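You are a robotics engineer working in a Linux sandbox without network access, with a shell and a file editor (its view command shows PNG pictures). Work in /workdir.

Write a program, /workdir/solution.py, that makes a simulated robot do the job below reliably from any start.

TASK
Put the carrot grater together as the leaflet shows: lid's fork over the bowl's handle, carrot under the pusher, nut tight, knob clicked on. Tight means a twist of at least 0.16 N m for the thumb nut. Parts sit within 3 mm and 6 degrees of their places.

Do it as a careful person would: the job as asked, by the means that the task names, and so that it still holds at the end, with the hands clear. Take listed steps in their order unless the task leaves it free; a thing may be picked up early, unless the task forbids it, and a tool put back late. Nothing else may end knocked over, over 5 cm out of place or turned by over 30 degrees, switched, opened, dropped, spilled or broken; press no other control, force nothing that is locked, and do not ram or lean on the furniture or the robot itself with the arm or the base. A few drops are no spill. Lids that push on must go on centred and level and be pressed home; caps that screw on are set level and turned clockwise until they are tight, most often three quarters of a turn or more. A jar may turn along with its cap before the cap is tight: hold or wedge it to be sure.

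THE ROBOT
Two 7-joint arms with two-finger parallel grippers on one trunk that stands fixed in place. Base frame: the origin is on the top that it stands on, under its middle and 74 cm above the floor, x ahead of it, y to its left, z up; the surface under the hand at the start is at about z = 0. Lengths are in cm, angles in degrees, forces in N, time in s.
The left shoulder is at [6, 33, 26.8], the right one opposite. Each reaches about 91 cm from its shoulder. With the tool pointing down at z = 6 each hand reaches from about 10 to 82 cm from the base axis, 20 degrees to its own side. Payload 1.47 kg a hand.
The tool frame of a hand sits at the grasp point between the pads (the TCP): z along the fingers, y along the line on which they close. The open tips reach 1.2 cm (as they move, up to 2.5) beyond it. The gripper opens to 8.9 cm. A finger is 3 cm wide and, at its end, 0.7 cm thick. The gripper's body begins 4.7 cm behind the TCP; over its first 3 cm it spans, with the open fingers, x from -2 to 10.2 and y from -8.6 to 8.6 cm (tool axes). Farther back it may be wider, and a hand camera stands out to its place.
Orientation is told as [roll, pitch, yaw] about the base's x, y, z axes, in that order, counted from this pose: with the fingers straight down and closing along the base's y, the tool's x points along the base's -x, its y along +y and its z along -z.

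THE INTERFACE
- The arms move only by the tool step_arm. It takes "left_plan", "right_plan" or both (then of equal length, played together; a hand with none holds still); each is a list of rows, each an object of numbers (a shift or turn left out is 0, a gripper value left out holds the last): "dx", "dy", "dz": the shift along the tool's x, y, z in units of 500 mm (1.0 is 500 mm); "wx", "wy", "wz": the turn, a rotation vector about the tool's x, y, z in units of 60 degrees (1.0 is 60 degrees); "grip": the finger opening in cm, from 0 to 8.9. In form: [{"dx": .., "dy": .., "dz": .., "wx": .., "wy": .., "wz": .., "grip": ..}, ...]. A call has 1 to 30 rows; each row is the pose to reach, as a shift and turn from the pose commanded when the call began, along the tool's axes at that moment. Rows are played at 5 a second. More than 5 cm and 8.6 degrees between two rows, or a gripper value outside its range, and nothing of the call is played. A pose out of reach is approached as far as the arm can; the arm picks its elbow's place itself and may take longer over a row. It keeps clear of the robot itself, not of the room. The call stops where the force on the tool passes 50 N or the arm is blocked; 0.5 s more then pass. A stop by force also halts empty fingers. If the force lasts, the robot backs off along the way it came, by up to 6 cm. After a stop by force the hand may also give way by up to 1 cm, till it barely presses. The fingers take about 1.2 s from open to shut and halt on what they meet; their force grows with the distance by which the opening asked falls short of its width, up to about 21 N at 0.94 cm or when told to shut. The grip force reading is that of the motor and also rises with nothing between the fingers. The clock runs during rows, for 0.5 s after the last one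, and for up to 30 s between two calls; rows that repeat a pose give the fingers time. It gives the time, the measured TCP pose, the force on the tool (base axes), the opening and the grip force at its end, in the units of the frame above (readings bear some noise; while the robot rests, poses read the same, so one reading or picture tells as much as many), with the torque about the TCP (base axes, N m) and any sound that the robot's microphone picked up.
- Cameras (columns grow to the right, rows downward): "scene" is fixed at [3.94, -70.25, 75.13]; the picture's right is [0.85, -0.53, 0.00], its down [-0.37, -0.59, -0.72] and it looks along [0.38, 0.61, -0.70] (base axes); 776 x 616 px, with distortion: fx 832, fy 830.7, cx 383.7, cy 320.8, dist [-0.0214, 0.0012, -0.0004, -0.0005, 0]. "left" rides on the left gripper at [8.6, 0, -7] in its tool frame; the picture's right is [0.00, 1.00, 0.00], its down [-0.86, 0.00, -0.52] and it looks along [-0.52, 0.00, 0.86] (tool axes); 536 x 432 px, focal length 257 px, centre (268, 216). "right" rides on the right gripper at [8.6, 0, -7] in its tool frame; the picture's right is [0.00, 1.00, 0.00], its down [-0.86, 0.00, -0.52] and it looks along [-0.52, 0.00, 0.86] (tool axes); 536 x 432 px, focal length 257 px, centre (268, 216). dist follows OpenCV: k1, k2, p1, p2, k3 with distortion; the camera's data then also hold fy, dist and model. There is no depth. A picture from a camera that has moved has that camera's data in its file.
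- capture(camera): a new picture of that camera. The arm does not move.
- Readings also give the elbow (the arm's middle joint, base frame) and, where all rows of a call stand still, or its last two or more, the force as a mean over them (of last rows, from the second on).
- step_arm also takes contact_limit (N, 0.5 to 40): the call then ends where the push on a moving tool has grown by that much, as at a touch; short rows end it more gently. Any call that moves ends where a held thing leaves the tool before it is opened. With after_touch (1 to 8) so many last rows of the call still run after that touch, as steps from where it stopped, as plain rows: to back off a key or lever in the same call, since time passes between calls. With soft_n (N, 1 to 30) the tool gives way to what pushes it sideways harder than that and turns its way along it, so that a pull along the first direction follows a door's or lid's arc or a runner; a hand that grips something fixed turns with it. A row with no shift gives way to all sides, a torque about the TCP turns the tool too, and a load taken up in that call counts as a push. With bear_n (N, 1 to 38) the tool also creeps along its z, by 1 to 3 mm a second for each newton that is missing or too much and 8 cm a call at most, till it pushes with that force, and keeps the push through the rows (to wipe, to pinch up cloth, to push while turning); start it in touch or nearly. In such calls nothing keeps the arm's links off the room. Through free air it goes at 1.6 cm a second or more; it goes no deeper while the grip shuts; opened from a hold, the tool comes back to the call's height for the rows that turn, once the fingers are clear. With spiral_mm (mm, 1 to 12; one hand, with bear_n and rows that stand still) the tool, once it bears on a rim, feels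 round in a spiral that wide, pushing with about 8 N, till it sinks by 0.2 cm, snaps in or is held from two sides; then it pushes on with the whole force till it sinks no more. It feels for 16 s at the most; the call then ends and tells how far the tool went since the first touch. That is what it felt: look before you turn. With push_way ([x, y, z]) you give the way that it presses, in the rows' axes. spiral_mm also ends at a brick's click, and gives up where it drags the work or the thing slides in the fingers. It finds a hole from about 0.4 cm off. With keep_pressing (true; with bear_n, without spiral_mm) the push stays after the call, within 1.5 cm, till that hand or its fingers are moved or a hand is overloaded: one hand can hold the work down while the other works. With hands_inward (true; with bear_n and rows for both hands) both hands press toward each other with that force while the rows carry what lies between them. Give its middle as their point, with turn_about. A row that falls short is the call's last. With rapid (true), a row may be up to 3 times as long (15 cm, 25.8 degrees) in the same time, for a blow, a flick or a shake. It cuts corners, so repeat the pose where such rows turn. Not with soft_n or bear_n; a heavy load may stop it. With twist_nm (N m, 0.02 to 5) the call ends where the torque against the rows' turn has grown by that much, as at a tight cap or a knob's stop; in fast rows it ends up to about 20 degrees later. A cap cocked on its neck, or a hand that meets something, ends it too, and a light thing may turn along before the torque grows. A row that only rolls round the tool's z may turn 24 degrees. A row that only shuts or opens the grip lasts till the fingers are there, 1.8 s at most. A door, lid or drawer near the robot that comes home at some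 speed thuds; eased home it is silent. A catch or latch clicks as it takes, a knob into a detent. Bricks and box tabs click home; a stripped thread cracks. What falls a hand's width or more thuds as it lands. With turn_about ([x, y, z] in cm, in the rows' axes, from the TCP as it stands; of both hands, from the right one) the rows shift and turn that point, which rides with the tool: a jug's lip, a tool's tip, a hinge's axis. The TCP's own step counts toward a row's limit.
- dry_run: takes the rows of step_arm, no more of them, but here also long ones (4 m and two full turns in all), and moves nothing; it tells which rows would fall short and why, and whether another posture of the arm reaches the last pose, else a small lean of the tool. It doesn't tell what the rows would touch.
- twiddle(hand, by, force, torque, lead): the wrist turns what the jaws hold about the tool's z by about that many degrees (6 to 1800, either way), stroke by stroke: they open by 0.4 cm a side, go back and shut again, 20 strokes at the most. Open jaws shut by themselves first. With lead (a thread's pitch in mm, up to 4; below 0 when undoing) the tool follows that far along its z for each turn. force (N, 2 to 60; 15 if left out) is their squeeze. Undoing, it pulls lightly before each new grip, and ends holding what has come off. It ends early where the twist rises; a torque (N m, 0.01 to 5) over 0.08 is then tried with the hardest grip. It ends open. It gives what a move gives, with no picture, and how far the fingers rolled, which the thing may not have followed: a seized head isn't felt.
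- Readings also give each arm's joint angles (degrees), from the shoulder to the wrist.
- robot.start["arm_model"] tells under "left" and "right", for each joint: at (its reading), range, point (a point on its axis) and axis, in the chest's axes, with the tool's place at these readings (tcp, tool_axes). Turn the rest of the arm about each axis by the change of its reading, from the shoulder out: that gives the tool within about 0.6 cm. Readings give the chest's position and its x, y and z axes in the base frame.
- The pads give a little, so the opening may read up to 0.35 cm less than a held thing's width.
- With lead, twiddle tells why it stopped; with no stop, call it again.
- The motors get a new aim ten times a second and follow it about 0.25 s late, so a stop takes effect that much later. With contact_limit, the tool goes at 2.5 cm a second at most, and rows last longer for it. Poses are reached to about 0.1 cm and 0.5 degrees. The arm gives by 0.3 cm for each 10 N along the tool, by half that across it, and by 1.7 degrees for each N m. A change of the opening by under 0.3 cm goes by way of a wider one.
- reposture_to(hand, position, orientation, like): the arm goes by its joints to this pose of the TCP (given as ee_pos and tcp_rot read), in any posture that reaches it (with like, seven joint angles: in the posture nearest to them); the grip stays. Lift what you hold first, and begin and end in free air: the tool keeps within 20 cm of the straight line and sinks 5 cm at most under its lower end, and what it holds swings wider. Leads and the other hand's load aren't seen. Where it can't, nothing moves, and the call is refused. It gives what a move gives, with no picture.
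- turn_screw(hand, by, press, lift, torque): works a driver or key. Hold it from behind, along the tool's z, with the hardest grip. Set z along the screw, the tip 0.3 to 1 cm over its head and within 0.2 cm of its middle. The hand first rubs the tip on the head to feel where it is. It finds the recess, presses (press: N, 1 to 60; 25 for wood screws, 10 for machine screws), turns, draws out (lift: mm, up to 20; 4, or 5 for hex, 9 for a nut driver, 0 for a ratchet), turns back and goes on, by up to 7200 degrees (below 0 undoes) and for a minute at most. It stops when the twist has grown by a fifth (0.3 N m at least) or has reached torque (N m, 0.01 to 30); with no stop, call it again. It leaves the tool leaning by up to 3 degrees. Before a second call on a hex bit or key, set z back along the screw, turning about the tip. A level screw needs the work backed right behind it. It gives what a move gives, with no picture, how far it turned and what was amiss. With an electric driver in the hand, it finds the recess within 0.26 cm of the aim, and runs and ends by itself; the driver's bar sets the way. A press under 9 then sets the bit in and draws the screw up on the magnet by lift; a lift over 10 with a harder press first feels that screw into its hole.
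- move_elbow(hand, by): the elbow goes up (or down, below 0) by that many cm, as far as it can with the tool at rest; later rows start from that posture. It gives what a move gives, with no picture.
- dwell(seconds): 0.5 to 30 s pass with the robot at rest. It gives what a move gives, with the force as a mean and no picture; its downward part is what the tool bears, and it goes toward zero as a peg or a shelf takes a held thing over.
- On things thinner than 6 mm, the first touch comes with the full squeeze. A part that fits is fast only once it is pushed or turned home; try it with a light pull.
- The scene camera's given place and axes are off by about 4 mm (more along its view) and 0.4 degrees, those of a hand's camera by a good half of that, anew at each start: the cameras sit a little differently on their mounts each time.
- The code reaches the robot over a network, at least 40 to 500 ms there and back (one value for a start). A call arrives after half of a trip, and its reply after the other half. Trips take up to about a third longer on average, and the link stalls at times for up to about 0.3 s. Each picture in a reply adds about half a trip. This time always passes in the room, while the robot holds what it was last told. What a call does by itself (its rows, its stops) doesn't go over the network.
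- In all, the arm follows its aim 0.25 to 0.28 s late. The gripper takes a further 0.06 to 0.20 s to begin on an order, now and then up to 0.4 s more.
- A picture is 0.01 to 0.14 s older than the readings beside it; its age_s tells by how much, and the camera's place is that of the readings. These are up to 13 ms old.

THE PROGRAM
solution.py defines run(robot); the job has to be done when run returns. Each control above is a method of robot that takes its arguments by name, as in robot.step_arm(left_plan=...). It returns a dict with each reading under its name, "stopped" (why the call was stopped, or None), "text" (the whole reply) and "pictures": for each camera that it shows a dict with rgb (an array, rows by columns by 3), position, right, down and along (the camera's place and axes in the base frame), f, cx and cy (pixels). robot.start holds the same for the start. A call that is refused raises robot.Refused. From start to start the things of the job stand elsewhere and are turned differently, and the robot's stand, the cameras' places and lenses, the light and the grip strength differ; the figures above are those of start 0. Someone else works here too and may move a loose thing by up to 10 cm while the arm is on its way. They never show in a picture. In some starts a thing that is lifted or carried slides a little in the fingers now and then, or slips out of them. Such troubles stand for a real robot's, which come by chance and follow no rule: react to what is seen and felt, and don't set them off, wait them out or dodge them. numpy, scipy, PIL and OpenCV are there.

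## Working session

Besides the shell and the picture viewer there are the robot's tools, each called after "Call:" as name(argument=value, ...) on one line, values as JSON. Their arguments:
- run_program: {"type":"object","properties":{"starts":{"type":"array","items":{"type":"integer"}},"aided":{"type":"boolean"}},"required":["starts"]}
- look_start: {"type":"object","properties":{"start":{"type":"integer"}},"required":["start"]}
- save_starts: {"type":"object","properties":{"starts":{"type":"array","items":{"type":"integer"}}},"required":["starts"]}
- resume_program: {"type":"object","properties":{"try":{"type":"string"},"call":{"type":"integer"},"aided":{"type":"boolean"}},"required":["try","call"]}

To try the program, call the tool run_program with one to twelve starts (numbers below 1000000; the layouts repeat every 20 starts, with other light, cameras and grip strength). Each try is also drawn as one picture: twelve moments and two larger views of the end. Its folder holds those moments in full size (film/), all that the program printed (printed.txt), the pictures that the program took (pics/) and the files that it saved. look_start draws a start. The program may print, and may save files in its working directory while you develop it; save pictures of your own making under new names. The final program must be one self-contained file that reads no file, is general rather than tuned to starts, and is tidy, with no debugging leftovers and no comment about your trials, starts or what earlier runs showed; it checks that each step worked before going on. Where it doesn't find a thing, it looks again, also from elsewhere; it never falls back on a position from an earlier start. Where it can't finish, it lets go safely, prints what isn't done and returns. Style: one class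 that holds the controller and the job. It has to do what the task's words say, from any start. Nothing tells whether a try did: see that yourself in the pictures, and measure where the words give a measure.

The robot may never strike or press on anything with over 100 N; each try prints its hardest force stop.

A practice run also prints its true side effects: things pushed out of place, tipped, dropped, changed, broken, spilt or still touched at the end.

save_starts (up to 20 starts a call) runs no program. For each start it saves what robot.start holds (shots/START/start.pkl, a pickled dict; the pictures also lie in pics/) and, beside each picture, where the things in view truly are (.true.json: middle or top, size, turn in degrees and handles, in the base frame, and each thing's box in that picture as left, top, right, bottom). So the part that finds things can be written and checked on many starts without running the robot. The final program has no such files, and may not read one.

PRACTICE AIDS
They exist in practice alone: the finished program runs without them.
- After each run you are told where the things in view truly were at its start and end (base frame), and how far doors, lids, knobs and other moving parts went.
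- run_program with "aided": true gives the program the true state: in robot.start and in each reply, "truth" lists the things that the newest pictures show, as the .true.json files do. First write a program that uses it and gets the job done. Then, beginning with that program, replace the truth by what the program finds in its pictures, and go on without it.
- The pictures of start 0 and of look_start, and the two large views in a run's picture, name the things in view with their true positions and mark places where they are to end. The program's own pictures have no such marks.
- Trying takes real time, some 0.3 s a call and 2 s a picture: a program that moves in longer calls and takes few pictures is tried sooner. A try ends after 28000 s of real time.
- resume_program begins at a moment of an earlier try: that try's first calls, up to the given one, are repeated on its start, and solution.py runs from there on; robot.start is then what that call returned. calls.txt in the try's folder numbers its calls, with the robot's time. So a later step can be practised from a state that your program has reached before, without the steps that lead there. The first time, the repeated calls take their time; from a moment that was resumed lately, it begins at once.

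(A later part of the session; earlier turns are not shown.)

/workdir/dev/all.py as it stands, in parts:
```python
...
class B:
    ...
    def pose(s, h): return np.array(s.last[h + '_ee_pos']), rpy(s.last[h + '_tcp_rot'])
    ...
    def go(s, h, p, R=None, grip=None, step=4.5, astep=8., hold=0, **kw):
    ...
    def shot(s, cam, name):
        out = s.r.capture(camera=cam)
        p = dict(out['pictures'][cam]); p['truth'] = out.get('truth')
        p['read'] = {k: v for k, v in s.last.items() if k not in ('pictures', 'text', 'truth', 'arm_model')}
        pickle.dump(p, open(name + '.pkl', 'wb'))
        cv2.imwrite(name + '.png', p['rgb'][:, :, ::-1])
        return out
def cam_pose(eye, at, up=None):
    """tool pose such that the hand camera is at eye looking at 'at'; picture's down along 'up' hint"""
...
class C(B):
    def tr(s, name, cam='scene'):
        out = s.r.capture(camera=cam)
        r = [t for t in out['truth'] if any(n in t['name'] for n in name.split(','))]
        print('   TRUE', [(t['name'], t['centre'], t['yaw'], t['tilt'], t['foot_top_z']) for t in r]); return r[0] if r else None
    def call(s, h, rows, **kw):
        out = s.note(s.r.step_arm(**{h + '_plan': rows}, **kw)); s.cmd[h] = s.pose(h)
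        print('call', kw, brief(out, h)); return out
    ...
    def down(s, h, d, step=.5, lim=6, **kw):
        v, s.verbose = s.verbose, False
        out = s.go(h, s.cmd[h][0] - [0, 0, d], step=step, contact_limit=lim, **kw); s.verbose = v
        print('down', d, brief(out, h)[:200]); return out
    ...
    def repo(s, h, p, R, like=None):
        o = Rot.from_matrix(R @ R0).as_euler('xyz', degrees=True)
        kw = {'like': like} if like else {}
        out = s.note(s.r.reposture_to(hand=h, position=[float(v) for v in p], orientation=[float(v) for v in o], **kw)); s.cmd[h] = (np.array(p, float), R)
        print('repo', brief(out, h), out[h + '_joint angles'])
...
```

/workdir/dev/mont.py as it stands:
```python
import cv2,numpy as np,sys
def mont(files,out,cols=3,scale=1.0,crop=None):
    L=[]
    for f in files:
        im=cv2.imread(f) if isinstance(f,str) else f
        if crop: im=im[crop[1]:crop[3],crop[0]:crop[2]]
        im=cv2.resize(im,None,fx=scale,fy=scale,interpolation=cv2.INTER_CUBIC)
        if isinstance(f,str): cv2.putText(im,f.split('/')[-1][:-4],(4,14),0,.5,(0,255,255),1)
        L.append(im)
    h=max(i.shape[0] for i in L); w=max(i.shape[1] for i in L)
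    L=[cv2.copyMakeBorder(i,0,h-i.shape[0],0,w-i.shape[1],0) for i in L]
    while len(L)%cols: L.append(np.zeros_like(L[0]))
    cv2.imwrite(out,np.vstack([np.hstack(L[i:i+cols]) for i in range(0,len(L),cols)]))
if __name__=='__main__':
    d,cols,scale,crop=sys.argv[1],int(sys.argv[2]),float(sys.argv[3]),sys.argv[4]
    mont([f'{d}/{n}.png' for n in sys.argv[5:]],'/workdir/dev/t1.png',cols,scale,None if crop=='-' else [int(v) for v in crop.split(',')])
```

Call:
run_program(starts=[0], aided=true)

```text
start 0: the program ran to its end; ended at 143 s after 105 calls; force stops 0; side effects: none; picture: runs/022_start0/film.png
truly, at the start (base frame, cm): drive spindle middle [52.2, 33.5, 8.7], turned 103.0 degrees; grating disc middle [41.7, -26.9, 1.8], turned -39.0 degrees; grater lid middle [25.4, 27.6, 3.7], turned 84.0 degrees; carrot piece middle [17.2, -26.6, 1.3], turned 88.0 degrees; food pusher middle [24.1, 3.8, 3.2], turned -155.0 degrees; crank arm middle [22.9, -9.0, 2.3], turned 55.0 degrees; thumb nut middle [50.5, -2.7, 1.7], turned 158.0 degrees; crank knob middle [25.2, -30.8, 1.5], turned 59.0 degrees; grater bowl middle [39.2, 1.6, 4.3], turned -90.0 degrees; grater board middle [37.2, 3.0, 1.9], turned -90.0 degrees; leaflet middle [64.2, 3.0, 13.3], turned -90.0 degrees
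truly, at the end (base frame, cm): drive spindle middle [52.2, 33.5, 8.7], turned 103.0 degrees; grating disc middle [41.7, -26.9, 1.8], turned -39.0 degrees; grater lid middle [25.4, 27.6, 3.7], turned 84.0 degrees; food pusher middle [24.1, 3.8, 3.2], turned -155.0 degrees; crank arm middle [22.9, -9.0, 2.3], turned 55.0 degrees; thumb nut middle [50.5, -2.7, 1.7], turned 158.0 degrees; grater bowl middle [39.2, 1.6, 4.3], turned -90.0 degrees; grater board middle [37.2, 3.0, 1.9], turned -90.0 degrees; leaflet middle [64.2, 3.0, 13.3], turned -90.0 degrees
0.  0. -2.] err [ 0.01  0.01 -0.07] [-0.1 -0.2 -0.1] 75.7
slow [0. 0. 2.] err [ 0.04  0.   -0.12] [-0.1 -0.2 -0.1] 78.1
slow [ 0.  0. -2.] err [-0.03  0.01 -0.02] [-0.1 -0.2 -0.1] 80.5
slow [0. 0. 2.] err [ 0.01 -0.01  0.01] [-0.1 -0.2 -0.1] 82.9
slow [ 0.  0. -2.] err [-0.03 -0.03 -0.02] [-0.1 -0.2 -0.1] 85.3
slow [0. 0. 2.] err [ 0.07  0.14 -0.05] [-0.1 -0.2 -0.1] 87.7
fast [ 0.  0. -2.] err [ 0.    0.06 -0.07] [-0.1 -0.2 -0.1] 89.1
fast [0. 0. 2.] err [-0.09  0.02  0.  ] [-0.1 -0.2 -0.1] 90.5
fast [ 0.  0. -2.] err [-0.13  0.05  0.01] [-0.1 -0.2 -0.1] 91.8
fast [0. 0. 2.] err [-0.22 -0.01  0.06] [-0.1 -0.2 -0.1] 93.2
fast [ 0.  0. -2.] err [-0.11 -0.1  -0.1 ] [-0.1 -0.2 -0.1] 94.6
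fast [0. 0. 2.] err [ 0.02  0.01 -0.13] [-0.1 -0.2 -0.1] 96.0
fast [ 0.  0. -2.] err [-0.05 -0.11 -0.13] [-0.1 -0.2 -0.1] 97.4
fast [0. 0. 2.] err [-0.04 -0.1  -0.08] [-0.1 -0.2 -0.1] 98.8
lim [ 0.  0. -2.] err [-0.07 -0.07  0.12] [-0.1 -0.2 -0.1] 101.0
lim [0. 0. 2.] err [-0.04 -0.08 -0.01] [-0.1 -0.2 -0.1] 103.1
lim [ 0.  0. -2.] err [-0.04 -0.09  0.07] [-0.1 -0.2 -0.1] 105.3
lim [0. 0. 2.] err [ 0.02  0.04 -0.04] [-0.1 -0.2 -0.1] 107.5
lim [ 0.  0. -2.] err [-0.01  0.06 -0.01] [-0.1 -0.2 -0.1] 109.7
lim [0. 0. 2.] err [-0.17  0.03 -0.09] [-0.1 -0.2 -0.1] 111.9
lim [ 0.  0. -2.] err [0.   0.08 0.06] [-0.1 -0.1 -0.1] 114.1
lim [0. 0. 2.] err [0.02 0.01 0.04] [-0.1 -0.2 -0.1] 116.3
short [ 0.   0.  -0.4] err [0.08 0.1  0.05] [-0.1 -0.2 -0.1] 117.1
short [0.  0.  0.4] err [ 0.02 -0.03  0.04] [-0.1 -0.2 -0.1] 117.8
short [ 0.   0.  -0.4] err [0.02 0.   0.01] [-0.1 -0.2 -0.1] 118.6
short [0.  0.  0.4] err [ 0.01 -0.02 -0.07] [-0.1 -0.2 -0.1] 119.4
short [ 0.   0.  -0.4] err [0.03 0.01 0.02] [-0.1 -0.2 -0.1] 120.2
short [0.  0.  0.4] err [ 0.1   0.05 -0.05] [-0.1 -0.2 -0.1] 121.0
short [ 0.   0.  -0.4] err [0.06 0.   0.01] [-0.1 -0.2 -0.1] 121.8
short [0.  0.  0.4] err [ 0.13 -0.07  0.03] [-0.1 -0.2 -0.1] 122.5
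shortslow [ 0.   0.  -0.4] err [-0.1   0.03 -0.02] [-0.1 -0.2 -0.1] 125.1
shortslow [0.  0.  0.4] err [-0.02  0.02 -0.06] [-0.1 -0.2 -0.1] 127.7
shortslow [ 0.   0.  -0.4] err [-0.02  0.    0.  ] [-0.1 -0.2 -0.1] 130.3
shortslow [0.  0.  0.4] err [-0.03  0.   -0.08] [-0.1 -0.2 -0.1] 132.9
shortslow [ 0.   0.  -0.4] err [-0.03  0.01  0.  ] [-0.1 -0.2 -0.1] 135.5
shortslow [0.  0.  0.4] err [-0.01 -0.03  0.08] [-0.1 -0.2 -0.1] 138.1
shortslow [ 0.   0.  -0.4] err [-0.04  0.07  0.  ] [-0.1 -0.2 -0.1] 140.7
shortslow [0.  0.  0.4] err [-0.01  0.07  0.04] [-0.1 -0.2 -0.1] 143.2
```

```bash
cd /workdir; cat runs/022_start0/printed.txt
```

```text
[141.2, -85.0, -54.7, 126.0, -63.4, 114.6, -175.2]
still [0. 0. 0.] err [ 0.08 -0.05 -0.05] [-0.1 -0.1 -0.1] 5.8
still [0. 0. 0.] err [ 0.08 -0.05 -0.04] [-0.1 -0.2 -0.1] 7.0
still [0. 0. 0.] err [ 0.08 -0.05 -0.04] [-0.1 -0.2 -0.1] 8.2
still [0. 0. 0.] err [ 0.08 -0.05 -0.04] [-0.1 -0.2 -0.1] 9.4
step [0.05 0.   0.  ] err [ 0.03 -0.05 -0.04] [-0.1 -0.2 -0.1] 10.4
step [0.05 0.   0.  ] err [0.04 0.07 0.04] [-0.1 -0.2 -0.1] 11.4
step [0.05 0.   0.  ] err [-0.02  0.07  0.04] [-0.1 -0.2 -0.1] 12.3
step [0.05 0.   0.  ] err [0.03 0.   0.03] [-0.1 -0.2 -0.1] 13.3
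step [0.05 0.   0.  ] err [-0.02  0.01  0.03] [-0.1 -0.2 -0.1] 14.3
step [-0.05 -0.   -0.  ] err [0.03 0.01 0.03] [-0.1 -0.2 -0.1] 15.3
step [-0.05 -0.   -0.  ] err [0.08 0.01 0.03] [-0.1 -0.2 -0.1] 16.3
step [-0.05 -0.   -0.  ] err [ 0.07 -0.09 -0.06] [-0.1 -0.2 -0.1] 17.3
step [-0.05 -0.   -0.  ] err [ 0.04 -0.04  0.05] [-0.1 -0.2 -0.1] 18.3
step [-0.05 -0.   -0.  ] err [-0.06 -0.07  0.02] [-0.1 -0.2 -0.1] 19.3
step [0.2 0.  0. ] err [0.02 0.01 0.02] [-0.1 -0.2 -0.1] 20.2
step [0.2 0.  0. ] err [ 0.03 -0.01 -0.08] [-0.1 -0.1 -0.1] 21.2
step [0.2 0.  0. ] err [ 0.01 -0.06 -0.08] [-0.1 -0.2 -0.1] 22.2
step [0.2 0.  0. ] err [-0.   -0.02 -0.08] [-0.1 -0.1 -0.1] 23.2
step [0.2 0.  0. ] err [0.02 0.01 0.06] [-0.1 -0.2 -0.1] 24.2
step [-0.2 -0.  -0. ] err [-0.09 -0.06  0.06] [-0.1 -0.2 -0.1] 25.2
step [-0.2 -0.  -0. ] err [-0.02 -0.09 -0.04] [-0.1 -0.2 -0.1] 26.1
step [-0.2 -0.  -0. ] err [-0.16  0.01 -0.04] [-0.1 -0.2 -0.1] 27.1
step [-0.2 -0.  -0. ] err [-0.02  0.07 -0.05] [-0.1 -0.2 -0.1] 28.1
step [-0.2 -0.  -0. ] err [-0.06  0.07  0.04] [-0.1 -0.2 -0.1] 29.1
step [0.   0.05 0.  ] err [-0.05  0.02  0.03] [-0.1 -0.2 -0.1] 30.1
step [0.   0.05 0.  ] err [-0.06 -0.03  0.03] [-0.1 -0.2 -0.1] 31.1
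step [0.   0.05 0.  ] err [-0.07  0.07  0.04] [-0.1 -0.2 -0.1] 32.1
step [0.   0.05 0.  ] err [-0.08  0.02  0.04] [-0.1 -0.2 -0.1] 33.1
step [0.   0.05 0.  ] err [-0.01  0.04  0.04] [-0.1 -0.2 -0.1] 34.0
step [-0.   -0.05 -0.  ] err [-0.01  0.09  0.03] [-0.1 -0.2 -0.1] 35.0
step [-0.   -0.05 -0.  ] err [-0.02 -0.03  0.01] [-0.1 -0.2 -0.1] 36.0
step [-0.   -0.05 -0.  ] err [-0.05 -0.07  0.01] [-0.1 -0.2 -0.1] 37.0
step [-0.   -0.05 -0.  ] err [-0.05 -0.02  0.01] [-0.1 -0.2 -0.1] 38.0
step [-0.   -0.05 -0.  ] err [-0.05  0.03  0.01] [-0.1 -0.2 -0.1] 39.0
step [0.  0.2 0. ] err [-0.12 -0.01 -0.1 ] [-0.1 -0.2 -0.1] 40.0
step [0.  0.2 0. ] err [-0.08  0.01  0.  ] [-0.1 -0.2 -0.1] 41.0
step [0.  0.2 0. ] err [0.07 0.02 0.01] [-0.1 -0.2 -0.1] 41.9
step [0.  0.2 0. ] err [0.03 0.05 0.02] [-0.1 -0.2 -0.1] 42.9
step [0.  0.2 0. ] err [ 0.04 -0.01 -0.01] [-0.1 -0.2 -0.1] 43.9
step [-0.  -0.2 -0. ] err [0.06 0.06 0.11] [-0.1 -0.2 -0.1] 44.9
step [-0.  -0.2 -0. ] err [-0.06  0.09  0.1 ] [-0.1 -0.2 -0.1] 45.9
step [-0.  -0.2 -0. ] err [0.   0.07 0.06] [-0.1 -0.2 -0.1] 46.9
step [-0.  -0.2 -0. ] err [-0.05  0.07  0.08] [-0.1 -0.2 -0.1] 47.9
step [-0.  -0.2 -0. ] err [0.03 0.05 0.06] [-0.1 -0.2 -0.1] 48.9
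step [0.   0.   0.05] err [0.03 0.06 0.01] [-0.1 -0.2 -0.1] 49.8
step [0.   0.   0.05] err [ 0.03  0.06 -0.04] [-0.1 -0.2 -0.1] 50.8
step [0.   0.   0.05] err [ 0.04  0.06 -0.01] [-0.1 -0.2 -0.1] 51.8
step [0.   0.   0.05] err [ 0.04  0.06 -0.07] [-0.1 -0.2 -0.1] 52.8
step [0.   0.   0.05] err [ 0.03  0.06 -0.02] [-0.1 -0.2 -0.1] 53.8
step [-0.   -0.   -0.05] err [ 0.04 -0.07 -0.07] [-0.1 -0.2 -0.1] 54.8
step [-0.   -0.   -0.05] err [ 0.04 -0.07 -0.01] [-0.1 -0.2 -0.1] 55.8
step [-0.   -0.   -0.05] err [-0.02 -0.02  0.03] [-0.1 -0.2 -0.1] 56.7
step [-0.   -0.   -0.05] err [-0.06 -0.01 -0.03] [-0.1 -0.2 -0.1] 57.7
step [-0.   -0.   -0.05] err [0.03 0.04 0.01] [-0.1 -0.2 -0.1] 58.7
step [0.  0.  0.2] err [-0.06  0.1   0.  ] [-0.1 -0.2 -0.1] 59.7
step [0.  0.  0.2] err [-0.01  0.01  0.05] [-0.1 -0.2 -0.1] 60.7
step [0.  0.  0.2] err [-0.11  0.05 -0.04] [-0.1 -0.2 -0.1] 61.7
step [0.  0.  0.2] err [-0.04 -0.04  0.04] [-0.1 -0.2 -0.1] 62.6
step [0.  0.  0.2] err [-0.07 -0.06  0.05] [-0.1 -0.2 -0.1] 63.6
step [-0.  -0.  -0.2] err [-0.06 -0.04  0.  ] [-0.1 -0.2 -0.1] 64.6
step [-0.  -0.  -0.2] err [ 0.01  0.06 -0.04] [-0.1 -0.2 -0.1] 65.6
step [-0.  -0.  -0.2] err [-0.03  0.05  0.06] [-0.1 -0.2 -0.1] 66.6
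step [-0.  -0.  -0.2] err [-0.06 -0.03  0.04] [-0.1 -0.2 -0.1] 67.6
step [-0.  -0.  -0.2] err [-0.02  0.05  0.05] [-0.1 -0.2 -0.1] 68.6
slow [ 0.  0. -2.] err [ 0.04  0.08 -0.04] [-0.1 -0.2 -0.1] 71.0
slow [0. 0. 2.] err [-0.02 -0.07  0.07] [-0.1 -0.2 -0.1] 73.4
slow [ 0.  0. -2.] err [ 0.01  0.01 -0.07] [-0.1 -0.2 -0.1] 75.7
slow [0. 0. 2.] err [ 0.04  0.   -0.12] [-0.1 -0.2 -0.1] 78.1
slow [ 0.  0. -2.] err [-0.03  0.01 -0.02] [-0.1 -0.2 -0.1] 80.5
slow [0. 0. 2.] err [ 0.01 -0.01  0.01] [-0.1 -0.2 -0.1] 82.9
slow [ 0.  0. -2.] err [-0.03 -0.03 -0.02] [-0.1 -0.2 -0.1] 85.3
slow [0. 0. 2.] err [ 0.07  0.14 -0.05] [-0.1 -0.2 -0.1] 87.7
fast [ 0.  0. -2.] err [ 0.    0.06 -0.07] [-0.1 -0.2 -0.1] 89.1
fast [0. 0. 2.] err [-0.09  0.02  0.  ] [-0.1 -0.2 -0.1] 90.5
fast [ 0.  0. -2.] err [-0.13  0.05  0.01] [-0.1 -0.2 -0.1] 91.8
fast [0. 0. 2.] err [-0.22 -0.01  0.06] [-0.1 -0.2 -0.1] 93.2
fast [ 0.  0. -2.] err [-0.11 -0.1  -0.1 ] [-0.1 -0.2 -0.1] 94.6
fast [0. 0. 2.] err [ 0.02  0.01 -0.13] [-0.1 -0.2 -0.1] 96.0
fast [ 0.  0. -2.] err [-0.05 -0.11 -0.13] [-0.1 -0.2 -0.1] 97.4
fast [0. 0. 2.] err [-0.04 -0.1  -0.08] [-0.1 -0.2 -0.1] 98.8
lim [ 0.  0. -2.] err [-0.07 -0.07  0.12] [-0.1 -0.2 -0.1] 101.0
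lim [0. 0. 2.] err [-0.04 -0.08 -0.01] [-0.1 -0.2 -0.1] 103.1
lim [ 0.  0. -2.] err [-0.04 -0.09  0.07] [-0.1 -0.2 -0.1] 105.3
lim [0. 0. 2.] err [ 0.02  0.04 -0.04] [-0.1 -0.2 -0.1] 107.5
lim [ 0.  0. -2.] err [-0.01  0.06 -0.01] [-0.1 -0.2 -0.1] 109.7
lim [0. 0. 2.] err [-0.17  0.03 -0.09] [-0.1 -0.2 -0.1] 111.9
lim [ 0.  0. -2.] err [0.   0.08 0.06] [-0.1 -0.1 -0.1] 114.1
lim [0. 0. 2.] err [0.02 0.01 0.04] [-0.1 -0.2 -0.1] 116.3
short [ 0.   0.  -0.4] err [0.08 0.1  0.05] [-0.1 -0.2 -0.1] 117.1
short [0.  0.  0.4] err [ 0.02 -0.03  0.04] [-0.1 -0.2 -0.1] 117.8
short [ 0.   0.  -0.4] err [0.02 0.   0.01] [-0.1 -0.2 -0.1] 118.6
short [0.  0.  0.4] err [ 0.01 -0.02 -0.07] [-0.1 -0.2 -0.1] 119.4
short [ 0.   0.  -0.4] err [0.03 0.01 0.02] [-0.1 -0.2 -0.1] 120.2
short [0.  0.  0.4] err [ 0.1   0.05 -0.05] [-0.1 -0.2 -0.1] 121.0
short [ 0.   0.  -0.4] err [0.06 0.   0.01] [-0.1 -0.2 -0.1] 121.8
short [0.  0.  0.4] err [ 0.13 -0.07  0.03] [-0.1 -0.2 -0.1] 122.5
shortslow [ 0.   0.  -0.4] err [-0.1   0.03 -0.02] [-0.1 -0.2 -0.1] 125.1
shortslow [0.  0.  0.4] err [-0.02  0.02 -0.06] [-0.1 -0.2 -0.1] 127.7
shortslow [ 0.   0.  -0.4] err [-0.02  0.    0.  ] [-0.1 -0.2 -0.1] 130.3
shortslow [0.  0.  0.4] err [-0.03  0.   -0.08] [-0.1 -0.2 -0.1] 132.9
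shortslow [ 0.   0.  -0.4] err [-0.03  0.01  0.  ] [-0.1 -0.2 -0.1] 135.5
shortslow [0.  0.  0.4] err [-0.01 -0.03  0.08] [-0.1 -0.2 -0.1] 138.1
shortslow [ 0.   0.  -0.4] err [-0.04  0.07  0.  ] [-0.1 -0.2 -0.1] 140.7
shortslow [0.  0.  0.4] err [-0.01  0.07  0.04] [-0.1 -0.2 -0.1] 143.2
```

```bash
cd /workdir; cat dev/all.py > solution.py; cat >> solution.py <<'E'
def run(robot):
    b = C(robot); b.verbose = False
    h = 'right'
    p, R = b.pose(h)
    pl, Rl = cam_pose(np.array([28., 4, 19]), [38.9, -3, 17], [0, 0, 1])
    b.go('left', b.pose('left')[0], grip=8.9)
    try: b.repo('left', pl, Rl)
    except robot.Refused as e: print(e)
    aim = np.array([38.9, -3.07, 20.9])
    for k in range(8):
        b.go(h, aim, R, step=.5, hold=1); print('at', b.pose(h)[0])
        if k == 0: b.shot('left', 'k0')
        o = b.down(h, 1.0, step=.15, lim=3); b.tr('knob,crank arm', h)
        if b.pose(h)[0][2] < 20.2: break
    b.shot('left', 'k1')
    for k in range(14):
        out = b.call(h, [{'dz': .15 / 50}] * 3); b.tr('knob,crank arm,bowl', h)
        if 'click' in out['text']: print(out['text'], out.keys()); break
    b.shot('left', 'k2')
E
```

```text
(no output)
```

Call:
resume_program(try="018_start0", call=304, aided=true)

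```text
start 0: the program ran to its end; ended at 542 s after 39 calls; force stops 0; side effects: gr knob is still touched; picture: runs/023_start0/film.png
truly, at the start (base frame, cm): drive spindle middle [52.2, 33.5, 8.7], turned 103.0 degrees; grating disc middle [41.7, -26.9, 1.8], turned -39.0 degrees; grater lid middle [25.4, 27.6, 3.7], turned 84.0 degrees; carrot piece middle [17.2, -26.6, 1.3], turned 88.0 degrees; food pusher middle [24.1, 3.8, 3.2], turned -155.0 degrees; crank arm middle [22.9, -9.0, 2.3], turned 55.0 degrees; thumb nut middle [50.5, -2.7, 1.7], turned 158.0 degrees; crank knob middle [25.2, -30.8, 1.5], turned 59.0 degrees; grater bowl middle [39.2, 1.6, 4.3], turned -90.0 degrees; grater board middle [37.2, 3.0, 1.9], turned -90.0 degrees; leaflet middle [64.2, 3.0, 13.3], turned -90.0 degrees
truly, at the end (base frame, cm): drive spindle middle [39.8, 3.0, 9.5], turned -11.0 degrees; grating disc middle [39.7, 3.0, 6.6], turned -7.0 degrees; grater lid middle [39.7, 2.3, 9.1], turned -91.0 degrees; carrot piece middle [17.2, -26.6, 1.3], turned 88.0 degrees; food pusher middle [24.2, 3.8, 3.2], turned -155.0 degrees; crank arm middle [39.7, 0.1, 15.9], turned -95.0 degrees; thumb nut middle [39.9, 2.9, 16.7], turned 128.0 degrees; crank knob middle [39.4, -2.9, 17.1], turned 60.0 degrees; grater bowl middle [39.6, 1.6, 4.3], turned -92.0 degrees; grater board middle [37.3, 3.0, 1.9], turned -90.0 degrees; leaflet middle [64.2, 3.0, 13.3], turned -90.0 degrees
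, 15.9], -97.0, 0, [14.5, 17.2]), ('crank knob', [39.0, -2.9, 17.3], 60.0, 0, [15.8, 18.8]), ('grater bowl', [39.6, 1.6, 4.3], -92.0, 0, [1.0, 7.6])]
call {} [38.93, -2.89, 18.95] [-0.1, 0.1, 180.0] F [-1.1, -0.8, 2.7] T [-0.01, 0.05, 0.0] g 2.33 t 533.1 ['heard: snap']
   TRUE [('crank arm', [39.3, 0.1, 15.9], -97.0, 0, [14.6, 17.2]), ('crank knob', [39.0, -2.9, 17.2], 60.0, 0, [15.7, 18.7]), ('grater bowl', [39.6, 1.6, 4.3], -92.0, 0, [1.0, 7.6])]
call {} [38.95, -2.9, 18.95] [-0.1, 0.1, 180.0] F [-0.2, -1.2, 3.9] T [-0.06, 0.08, 0.01] g 2.33 t 534.4 []
   TRUE [('crank arm', [39.3, 0.1, 15.9], -97.0, 0, [14.6, 17.2]), ('crank knob', [39.0, -2.9, 17.2], 60.0, 0, [15.7, 18.7]), ('grater bowl', [39.6, 1.6, 4.3], -92.0, 0, [1.0, 7.6])]
call {} [39.01, -2.9, 18.98] [-0.2, 0.1, 180.0] F [-1.4, -2.5, 6.0] T [-0.02, 0.07, 0.01] g 2.33 t 535.6 []
   TRUE [('crank arm', [39.4, 0.1, 15.9], -97.0, 1, [14.6, 17.2]), ('crank knob', [39.0, -2.9, 17.2], 60.0, 0, [15.7, 18.7]), ('grater bowl', [39.6, 1.6, 4.3], -92.0, 0, [1.0, 7.6])]
call {} [39.14, -2.96, 18.94] [-0.4, 0.2, 179.9] F [-1.4, -2.1, 10.0] T [0.05, 0.08, 0.02] g 2.33 t 536.9 []
   TRUE [('crank arm', [39.5, 0.1, 15.9], -97.0, 1, [14.5, 17.2]), ('crank knob', [39.2, -3.0, 17.2], 60.0, 1, [15.6, 18.7]), ('grater bowl', [39.6, 1.6, 4.3], -92.0, 0, [1.0, 7.6])]
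call {} [39.22, -2.95, 18.97] [-0.4, 0.3, 179.9] F [-1.1, -4.8, 13.7] T [-0.01, 0.04, 0.03] g 2.33 t 538.2 []
   TRUE [('crank arm', [39.6, 0.1, 15.9], -97.0, 1, [14.5, 17.2]), ('crank knob', [39.2, -3.0, 17.1], 60.0, 1, [15.6, 18.7]), ('grater bowl', [39.6, 1.6, 4.3], -92.0, 0, [1.0, 7.6])]
call {} [39.33, -2.9, 18.96] [-0.4, 0.4, 179.8] F [-2.6, -6.1, 18.3] T [-0.12, 0.04, -0.02] g 2.33 t 539.5 []
   TRUE [('crank arm', [39.6, 0.1, 15.9], -96.0, 1, [14.5, 17.2]), ('crank knob', [39.3, -2.9, 17.2], 59.0, 1, [15.6, 18.7]), ('grater bowl', [39.6, 1.6, 4.3], -92.0, 0, [1.0, 7.6])]
call {} [39.42, -2.93, 18.94] [-0.4, 0.5, 179.8] F [-1.1, -7.5, 19.7] T [-0.11, 0.0, 0.03] g 2.33 t 540.8 []
   TRUE [('crank arm', [39.7, 0.1, 15.9], -95.0, 1, [14.5, 17.2]), ('crank knob', [39.4, -2.9, 17.1], 60.0, 1, [15.6, 18.7]), ('grater bowl', [39.6, 1.6, 4.3], -92.0, 0, [1.0, 7.6])]
call {} [39.42, -2.93, 18.94] [-0.4, 0.5, 179.8] F [-1.2, -6.7, 19.8] T [-0.15, -0.02, 0.03] g 2.33 t 542.1 []
   TRUE [('crank arm', [39.7, 0.1, 15.9], -95.0, 1, [14.5, 17.2]), ('crank knob', [39.4, -2.9, 17.1], 60.0, 1, [15.6, 18.7]), ('grater bowl', [39.6, 1.6, 4.3], -92.0, 0, [1.0, 7.6])]
```

```bash
cd /workdir; cat runs/023_start0/printed.txt | cut -c1-330; python3 dev/mont.py runs/023_start0 3 1.2 - k0 k1 k2
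```

```text
it found no way there; nothing moved
at [38.91 -3.21 20.83]
down 1.0 [38.9, -3.17, 20.5] [-0.1, 0.1, 179.9] F [0.3, -0.6, -0.1] T [0.04, -0.01, 0.01] g 2.33 t 520.8 ["stopped in row 4 (right hand): the force on the tool changed by as much as was asked; the commanded po
   TRUE [('crank arm', [39.3, 0.2, 15.9], -97.0, 0, [14.6, 17.2]), ('crank knob', [38.9, -3.2, 18.7], 60.0, 0, [17.2, 20.2])]
at [38.98 -3.01 20.9 ]
down 1.0 [38.99, -3.0, 19.9] [-0.1, 0.1, 179.9] F [-0.9, -0.9, -0.2] T [0.0, -0.01, 0.02] g 2.33 t 523.9 []
   TRUE [('crank arm', [39.4, 0.1, 15.9], -97.0, 1, [14.5, 17.2]), ('crank knob', [39.0, -3.0, 18.1], 60.0, 0, [16.6, 19.6])]
call {} [38.98, -2.99, 19.77] [-0.1, 0.1, 179.9] F [0.4, -0.1, 0.1] T [-0.01, 0.0, -0.01] g 2.33 t 525.3 []
   TRUE [('crank arm', [39.4, 0.1, 15.9], -97.0, 1, [14.5, 17.2]), ('crank knob', [39.0, -3.0, 18.0], 60.0, 0, [16.5, 19.5]), ('grater bowl', [39.6, 1.6, 4.3], -92.0, 0, [1.0, 7.6])]
call {} [38.98, -2.98, 19.67] [-0.1, 0.1, 179.9] F [-0.3, -0.5, 0.0] T [-0.02, -0.01, 0.01] g 2.33 t 526.6 []
   TRUE [('crank arm', [39.4, 0.1, 15.9], -97.0, 1, [14.5, 17.2]), ('crank knob', [39.0, -3.0, 17.9], 60.0, 0, [16.4, 19.4]), ('grater bowl', [39.6, 1.6, 4.3], -92.0, 0, [1.0, 7.6])]
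call {} [38.9, -2.9, 19.56] [-0.1, 0.1, 180.0] F [-0.4, -0.3, -0.3] T [-0.04, -0.07, 0.0] g 2.33 t 527.9 []
   TRUE [('crank arm', [39.3, 0.2, 15.9], -97.0, 0, [14.6, 17.2]), ('crank knob', [38.9, -2.9, 17.7], 60.0, 0, [16.2, 19.3]), ('grater bowl', [39.6, 1.6, 4.3], -92.0, 0, [1.0, 7.6])]
call {} [38.88, -2.91, 19.35] [-0.1, 0.1, 179.9] F [-0.4, -0.3, 0.2] T [-0.02, 0.0, 0.02] g 2.33 t 529.2 []
   TRUE [('crank arm', [39.3, 0.2, 15.9], -97.0, 0, [14.6, 17.2]), ('crank knob', [38.9, -2.9, 17.5], 60.0, 0, [16.0, 19.0]), ('grater bowl', [39.6, 1.6, 4.3], -92.0, 0, [1.0, 7.6])]
call {} [38.92, -2.89, 19.11] [-0.1, 0.1, 179.9] F [-0.2, 0.0, -0.4] T [0.0, -0.02, 0.01] g 2.33 t 530.5 []
   TRUE [('crank arm', [39.3, 0.2, 15.9], -97.0, 0, [14.6, 17.2]), ('crank knob', [38.9, -2.9, 17.3], 60.0, 0, [15.8, 18.8]), ('grater bowl', [39.6, 1.6, 4.3], -92.0, 0, [1.0, 7.6])]
call {} [38.92, -2.89, 19.06] [-0.1, 0.1, 179.9] F [0.1, 0.2, 1.3] T [0.0, 0.03, 0.01] g 2.33 t 531.8 []
   TRUE [('crank arm', [39.3, 0.1, 15.9], -97.0, 0, [14.5, 17.2]), ('crank knob', [39.0, -2.9, 17.3], 60.0, 0, [15.8, 18.8]), ('grater bowl', [39.6, 1.6, 4.3], -92.0, 0, [1.0, 7.6])]
call {} [38.93, -2.89, 18.95] [-0.1, 0.1, 180.0] F [-1.1, -0.8, 2.7] T [-0.01, 0.05, 0.0] g 2.33 t 533.1 ['heard: snap']
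   TRUE [('crank arm', [39.3, 0.1, 15.9], -97.0, 0, [14.6, 17.2]), ('crank knob', [39.0, -2.9, 17.2], 60.0, 0, [15.7, 18.7]), ('grater bowl', [39.6, 1.6, 4.3], -92.0, 0, [1.0, 7.6])]
call {} [38.95, -2.9, 18.95] [-0.1, 0.1, 180.0] F [-0.2, -1.2, 3.9] T [-0.06, 0.08, 0.01] g 2.33 t 534.4 []
   TRUE [('crank arm', [39.3, 0.1, 15.9], -97.0, 0, [14.6, 17.2]), ('crank knob', [39.0, -2.9, 17.2], 60.0, 0, [15.7, 18.7]), ('grater bowl', [39.6, 1.6, 4.3], -92.0, 0, [1.0, 7.6])]
call {} [39.01, -2.9, 18.98] [-0.2, 0.1, 180.0] F [-1.4, -2.5, 6.0] T [-0.02, 0.07, 0.01] g 2.33 t 535.6 []
   TRUE [('crank arm', [39.4, 0.1, 15.9], -97.0, 1, [14.6, 17.2]), ('crank knob', [39.0, -2.9, 17.2], 60.0, 0, [15.7, 18.7]), ('grater bowl', [39.6, 1.6, 4.3], -92.0, 0, [1.0, 7.6])]
call {} [39.14, -2.96, 18.94] [-0.4, 0.2, 179.9] F [-1.4, -2.1, 10.0] T [0.05, 0.08, 0.02] g 2.33 t 536.9 []
   TRUE [('crank arm', [39.5, 0.1, 15.9], -97.0, 1, [14.5, 17.2]), ('crank knob', [39.2, -3.0, 17.2], 60.0, 1, [15.6, 18.7]), ('grater bowl', [39.6, 1.6, 4.3], -92.0, 0, [1.0, 7.6])]
call {} [39.22, -2.95, 18.97] [-0.4, 0.3, 179.9] F [-1.1, -4.8, 13.7] T [-0.01, 0.04, 0.03] g 2.33 t 538.2 []
   TRUE [('crank arm', [39.6, 0.1, 15.9], -97.0, 1, [14.5, 17.2]), ('crank knob', [39.2, -3.0, 17.1], 60.0, 1, [15.6, 18.7]), ('grater bowl', [39.6, 1.6, 4.3], -92.0, 0, [1.0, 7.6])]
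call {} [39.33, -2.9, 18.96] [-0.4, 0.4, 179.8] F [-2.6, -6.1, 18.3] T [-0.12, 0.04, -0.02] g 2.33 t 539.5 []
   TRUE [('crank arm', [39.6, 0.1, 15.9], -96.0, 1, [14.5, 17.2]), ('crank knob', [39.3, -2.9, 17.2], 59.0, 1, [15.6, 18.7]), ('grater bowl', [39.6, 1.6, 4.3], -92.0, 0, [1.0, 7.6])]
call {} [39.42, -2.93, 18.94] [-0.4, 0.5, 179.8] F [-1.1, -7.5, 19.7] T [-0.11, 0.0, 0.03] g 2.33 t 540.8 []
   TRUE [('crank arm', [39.7, 0.1, 15.9], -95.0, 1, [14.5, 17.2]), ('crank knob', [39.4, -2.9, 17.1], 60.0, 1, [15.6, 18.7]), ('grater bowl', [39.6, 1.6, 4.3], -92.0, 0, [1.0, 7.6])]
call {} [39.42, -2.93, 18.94] [-0.4, 0.5, 179.8] F [-1.2, -6.7, 19.8] T [-0.15, -0.02, 0.03] g 2.33 t 542.1 []
   TRUE [('crank arm', [39.7, 0.1, 15.9], -95.0, 1, [14.5, 17.2]), ('crank knob', [39.4, -2.9, 17.1], 60.0, 1, [15.6, 18.7]), ('grater bowl', [39.6, 1.6, 4.3], -92.0, 0, [1.0, 7.6])]
```

View /workdir/dev/t1.png

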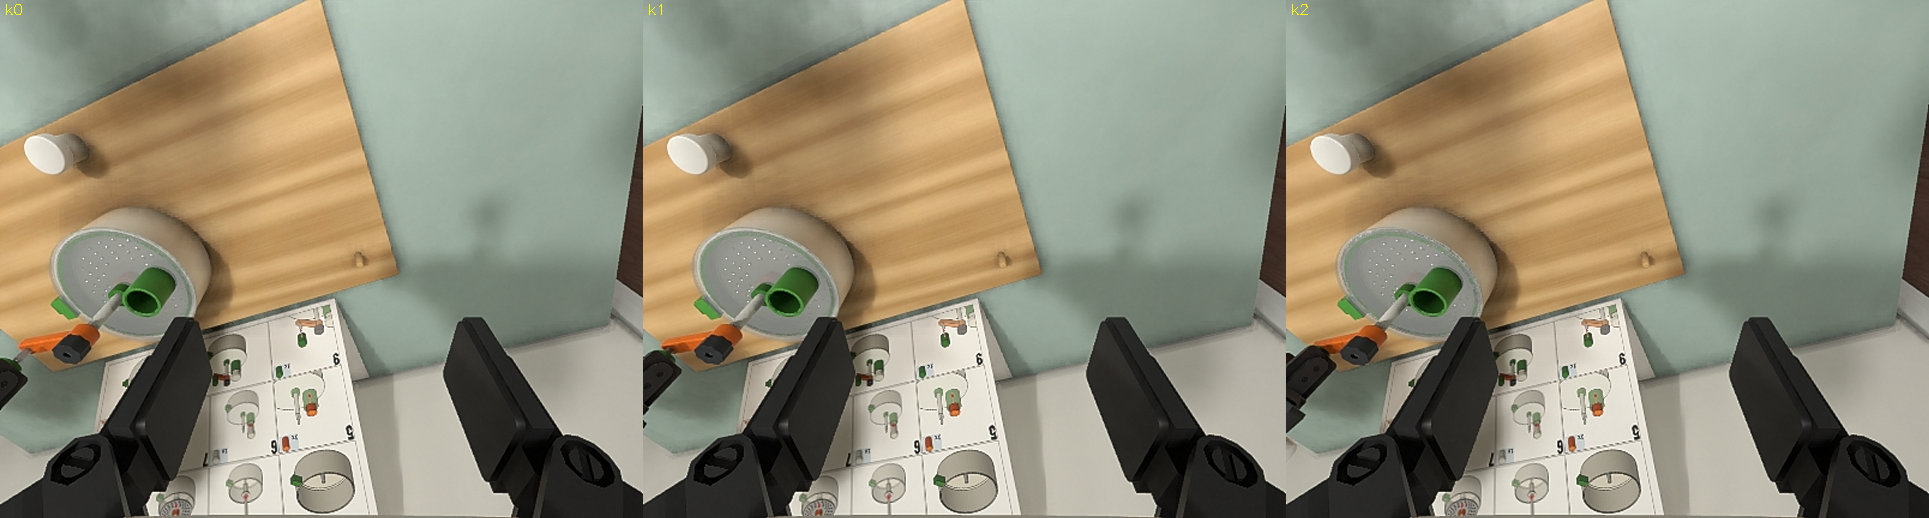

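```bash
cd /workdir; python3 dev/mont.py runs/005_start0 3 1.25 - own side0 side1 side2 under above; sed -n '/^def run/,$p' runs/005_start0/solution.py; python3 - <<'E'
import json
for s in range(20):
    T={t['name']:t for c in ('scene','left','right') for t in json.load(open(f'shots/{s}/pics/000_{c}.true.json'))['things']}
    print(s,[(n[-7:],T[n]['centre'],T[n]['yaw'],T[n]['foot_top_z']) for n in ('grater board','leaflet') if n in T],[n for n in T if n not in ('drive spindle','grating disc','grater lid','carrot piece','food pusher','crank arm','thumb nut','crank knob','grater bowl','grater board','leaflet')])
E
```

```text
def run(robot):
    b = B(robot)
    T = {t['name']: t for t in robot.start['truth']}
    b.go('right', [35, -30, 30], rpy([0, 0, 0]))
    R = rpy([0, 0, 13])
    b.go('left', [52.2, 33.5, 24], R, grip=4, hold=2)
    b.exact('left', [52.2, 33.5, 24], R, n=4, tol=.01)
    b.go('left', [52.2, 33.5, 13], R, hold=2)
    b.exact('left', [52.2, 33.5, 13], R, n=4, tol=.01)
    b.grip('left', 0)
    b.go('left', [52.2, 33.5, 24], R, hold=2)
    b.shot('left', 'own')
    R = rpy([0, 0, -90])
    b.go('left', [38, 5, 36], R, hold=2)
    b.exact('left', [38, 5, 36], R)
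    p, Rr = look([38, 5, 29], 90, 0, 15)
    b.go('right', p + [0, -10, 0], Rr); b.go('right', p, Rr, hold=3)
    b.shot('right', 'side0')
    R = rpy([0, 0, -45]); b.go('left', [38, 5, 36], R, hold=3)
    b.shot('right', 'side1')
    R = rpy([0, 0, 0]); b.go('left', [38, 5, 36], R, hold=3)
    b.shot('right', 'side2')
    R = rpy([-80, 0, 0]); b.go('left', [38, 15, 36], R); b.go('left', [38, 15, 31], R, hold=3)
    b.shot('right', 'under')
    R = rpy([0, 0, 0]); b.go('left', [38, 15, 36], R)
    b.go('right', p + [0, -15, 0], Rr)
    R = rpy([0, 0, -90])
    b.go('left', [39.2, 3, 22], R, hold=2)
    b.exact('left', [39.2, 3, 18], R)
    b.shot('left', 'above')
    b.go('left', b.cmd['left'][0] - [0, 0, 6], step=.4, contact_limit=5)
    out = b.shot('left', 'in'); print([t for t in out['truth'] if 'spindle' in t['name']])
    b.grip('left', 4)
    b.go('left', b.cmd['left'][0] + [0, 0, 12])
    out = b.shot('left', 'after'); print([t for t in out['truth'] if 'spindle' in t['name']])
0 [('r board', [37.2, 3.0, 1.9], -90.0, [0.0, 3.8]), ('leaflet', [64.2, 3.0, 13.3], -90.0, [0.0, 26.5])] []
1 [('r board', [37.2, 3.0, 1.9], -90.0, [0.0, 3.8]), ('leaflet', [64.9, 1.8, 13.3], -90.0, [0.0, 26.5])] []
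2 [('r board', [37.2, -12.0, 1.9], -90.0, [0.0, 3.8]), ('leaflet', [64.2, -12.0, 13.3], -90.0, [0.0, 26.5])] []
3 [('r board', [37.2, -2.0, 1.9], -90.0, [0.0, 3.8]), ('leaflet', [64.2, -2.0, 13.3], -90.0, [0.0, 26.5])] []
4 [('r board', [37.2, 3.0, 1.9], -90.0, [0.0, 3.8]), ('leaflet', [64.2, 3.0, 13.3], -90.0, [0.0, 26.5])] []
5 [('r board', [37.2, -17.0, 1.9], -90.0, [0.0, 3.8]), ('leaflet', [64.2, -17.0, 13.3], -90.0, [0.0, 26.5])] []
6 [('r board', [37.2, -7.0, 1.9], -90.0, [0.0, 3.8]), ('leaflet', [64.2, -7.0, 13.3], -90.0, [0.0, 26.5])] []
7 [('r board', [37.2, -17.0, 1.9], -90.0, [0.0, 3.8]), ('leaflet', [64.5, -18.2, 13.3], -89.0, [0.0, 26.5])] []
8 [('r board', [32.2, 3.0, 1.9], -90.0, [0.0, 3.8]), ('leaflet', [58.6, -6.0, 81.3], -90.0, [68.0, 94.5])] []
9 [('r board', [37.2, -17.0, 1.9], -90.0, [0.0, 3.8]), ('leaflet', [64.8, -18.0, 13.3], -90.0, [0.0, 26.5])] []
10 [('r board', [37.2, -17.0, 1.9], -90.0, [0.0, 3.8]), ('leaflet', [64.6, -17.0, 13.3], -90.0, [0.0, 26.5])] []
11 [('r board', [37.2, -2.0, 1.9], -90.0, [0.0, 3.8]), ('leaflet', [64.9, -0.3, 13.3], -89.0, [0.0, 26.5])] []
12 [('r board', [37.2, -2.0, 1.9], -90.0, [0.0, 3.8]), ('leaflet', [64.8, -3.3, 13.3], -91.0, [0.0, 26.5])] []
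13 [('r board', [37.2, -17.0, 1.9], -90.0, [0.0, 3.8]), ('leaflet', [65.0, -19.6, 13.3], -90.0, [0.0, 26.5])] []
14 [('r board', [37.2, 8.0, 1.9], -90.0, [0.0, 3.8]), ('leaflet', [63.6, -1.0, 81.3], -90.0, [68.0, 94.5])] []
15 [('r board', [37.2, -2.0, 1.9], -90.0, [0.0, 3.8]), ('leaflet', [65.0, -3.4, 13.3], -90.0, [0.0, 26.5])] ['door lever']
16 [('r board', [32.2, -2.0, 1.9], -90.0, [0.0, 3.8]), ('leaflet', [59.2, -2.0, 13.3], -90.0, [0.0, 26.5])] []
17 [('r board', [37.2, -2.0, 1.9], -90.0, [0.0, 3.8]), ('leaflet', [64.2, -2.0, 13.3], -90.0, [0.0, 26.5])] []
18 [('r board', [37.2, 3.0, 1.9], -90.0, [0.0, 3.8]), ('leaflet', [64.2, 3.0, 13.3], -90.0, [0.0, 26.5])] []
19 [('r board', [37.2, -7.0, 1.9], -90.0, [0.0, 3.8]), ('leaflet', [64.3, -1.6, 13.3], -90.0, [0.0, 26.5])] []
```

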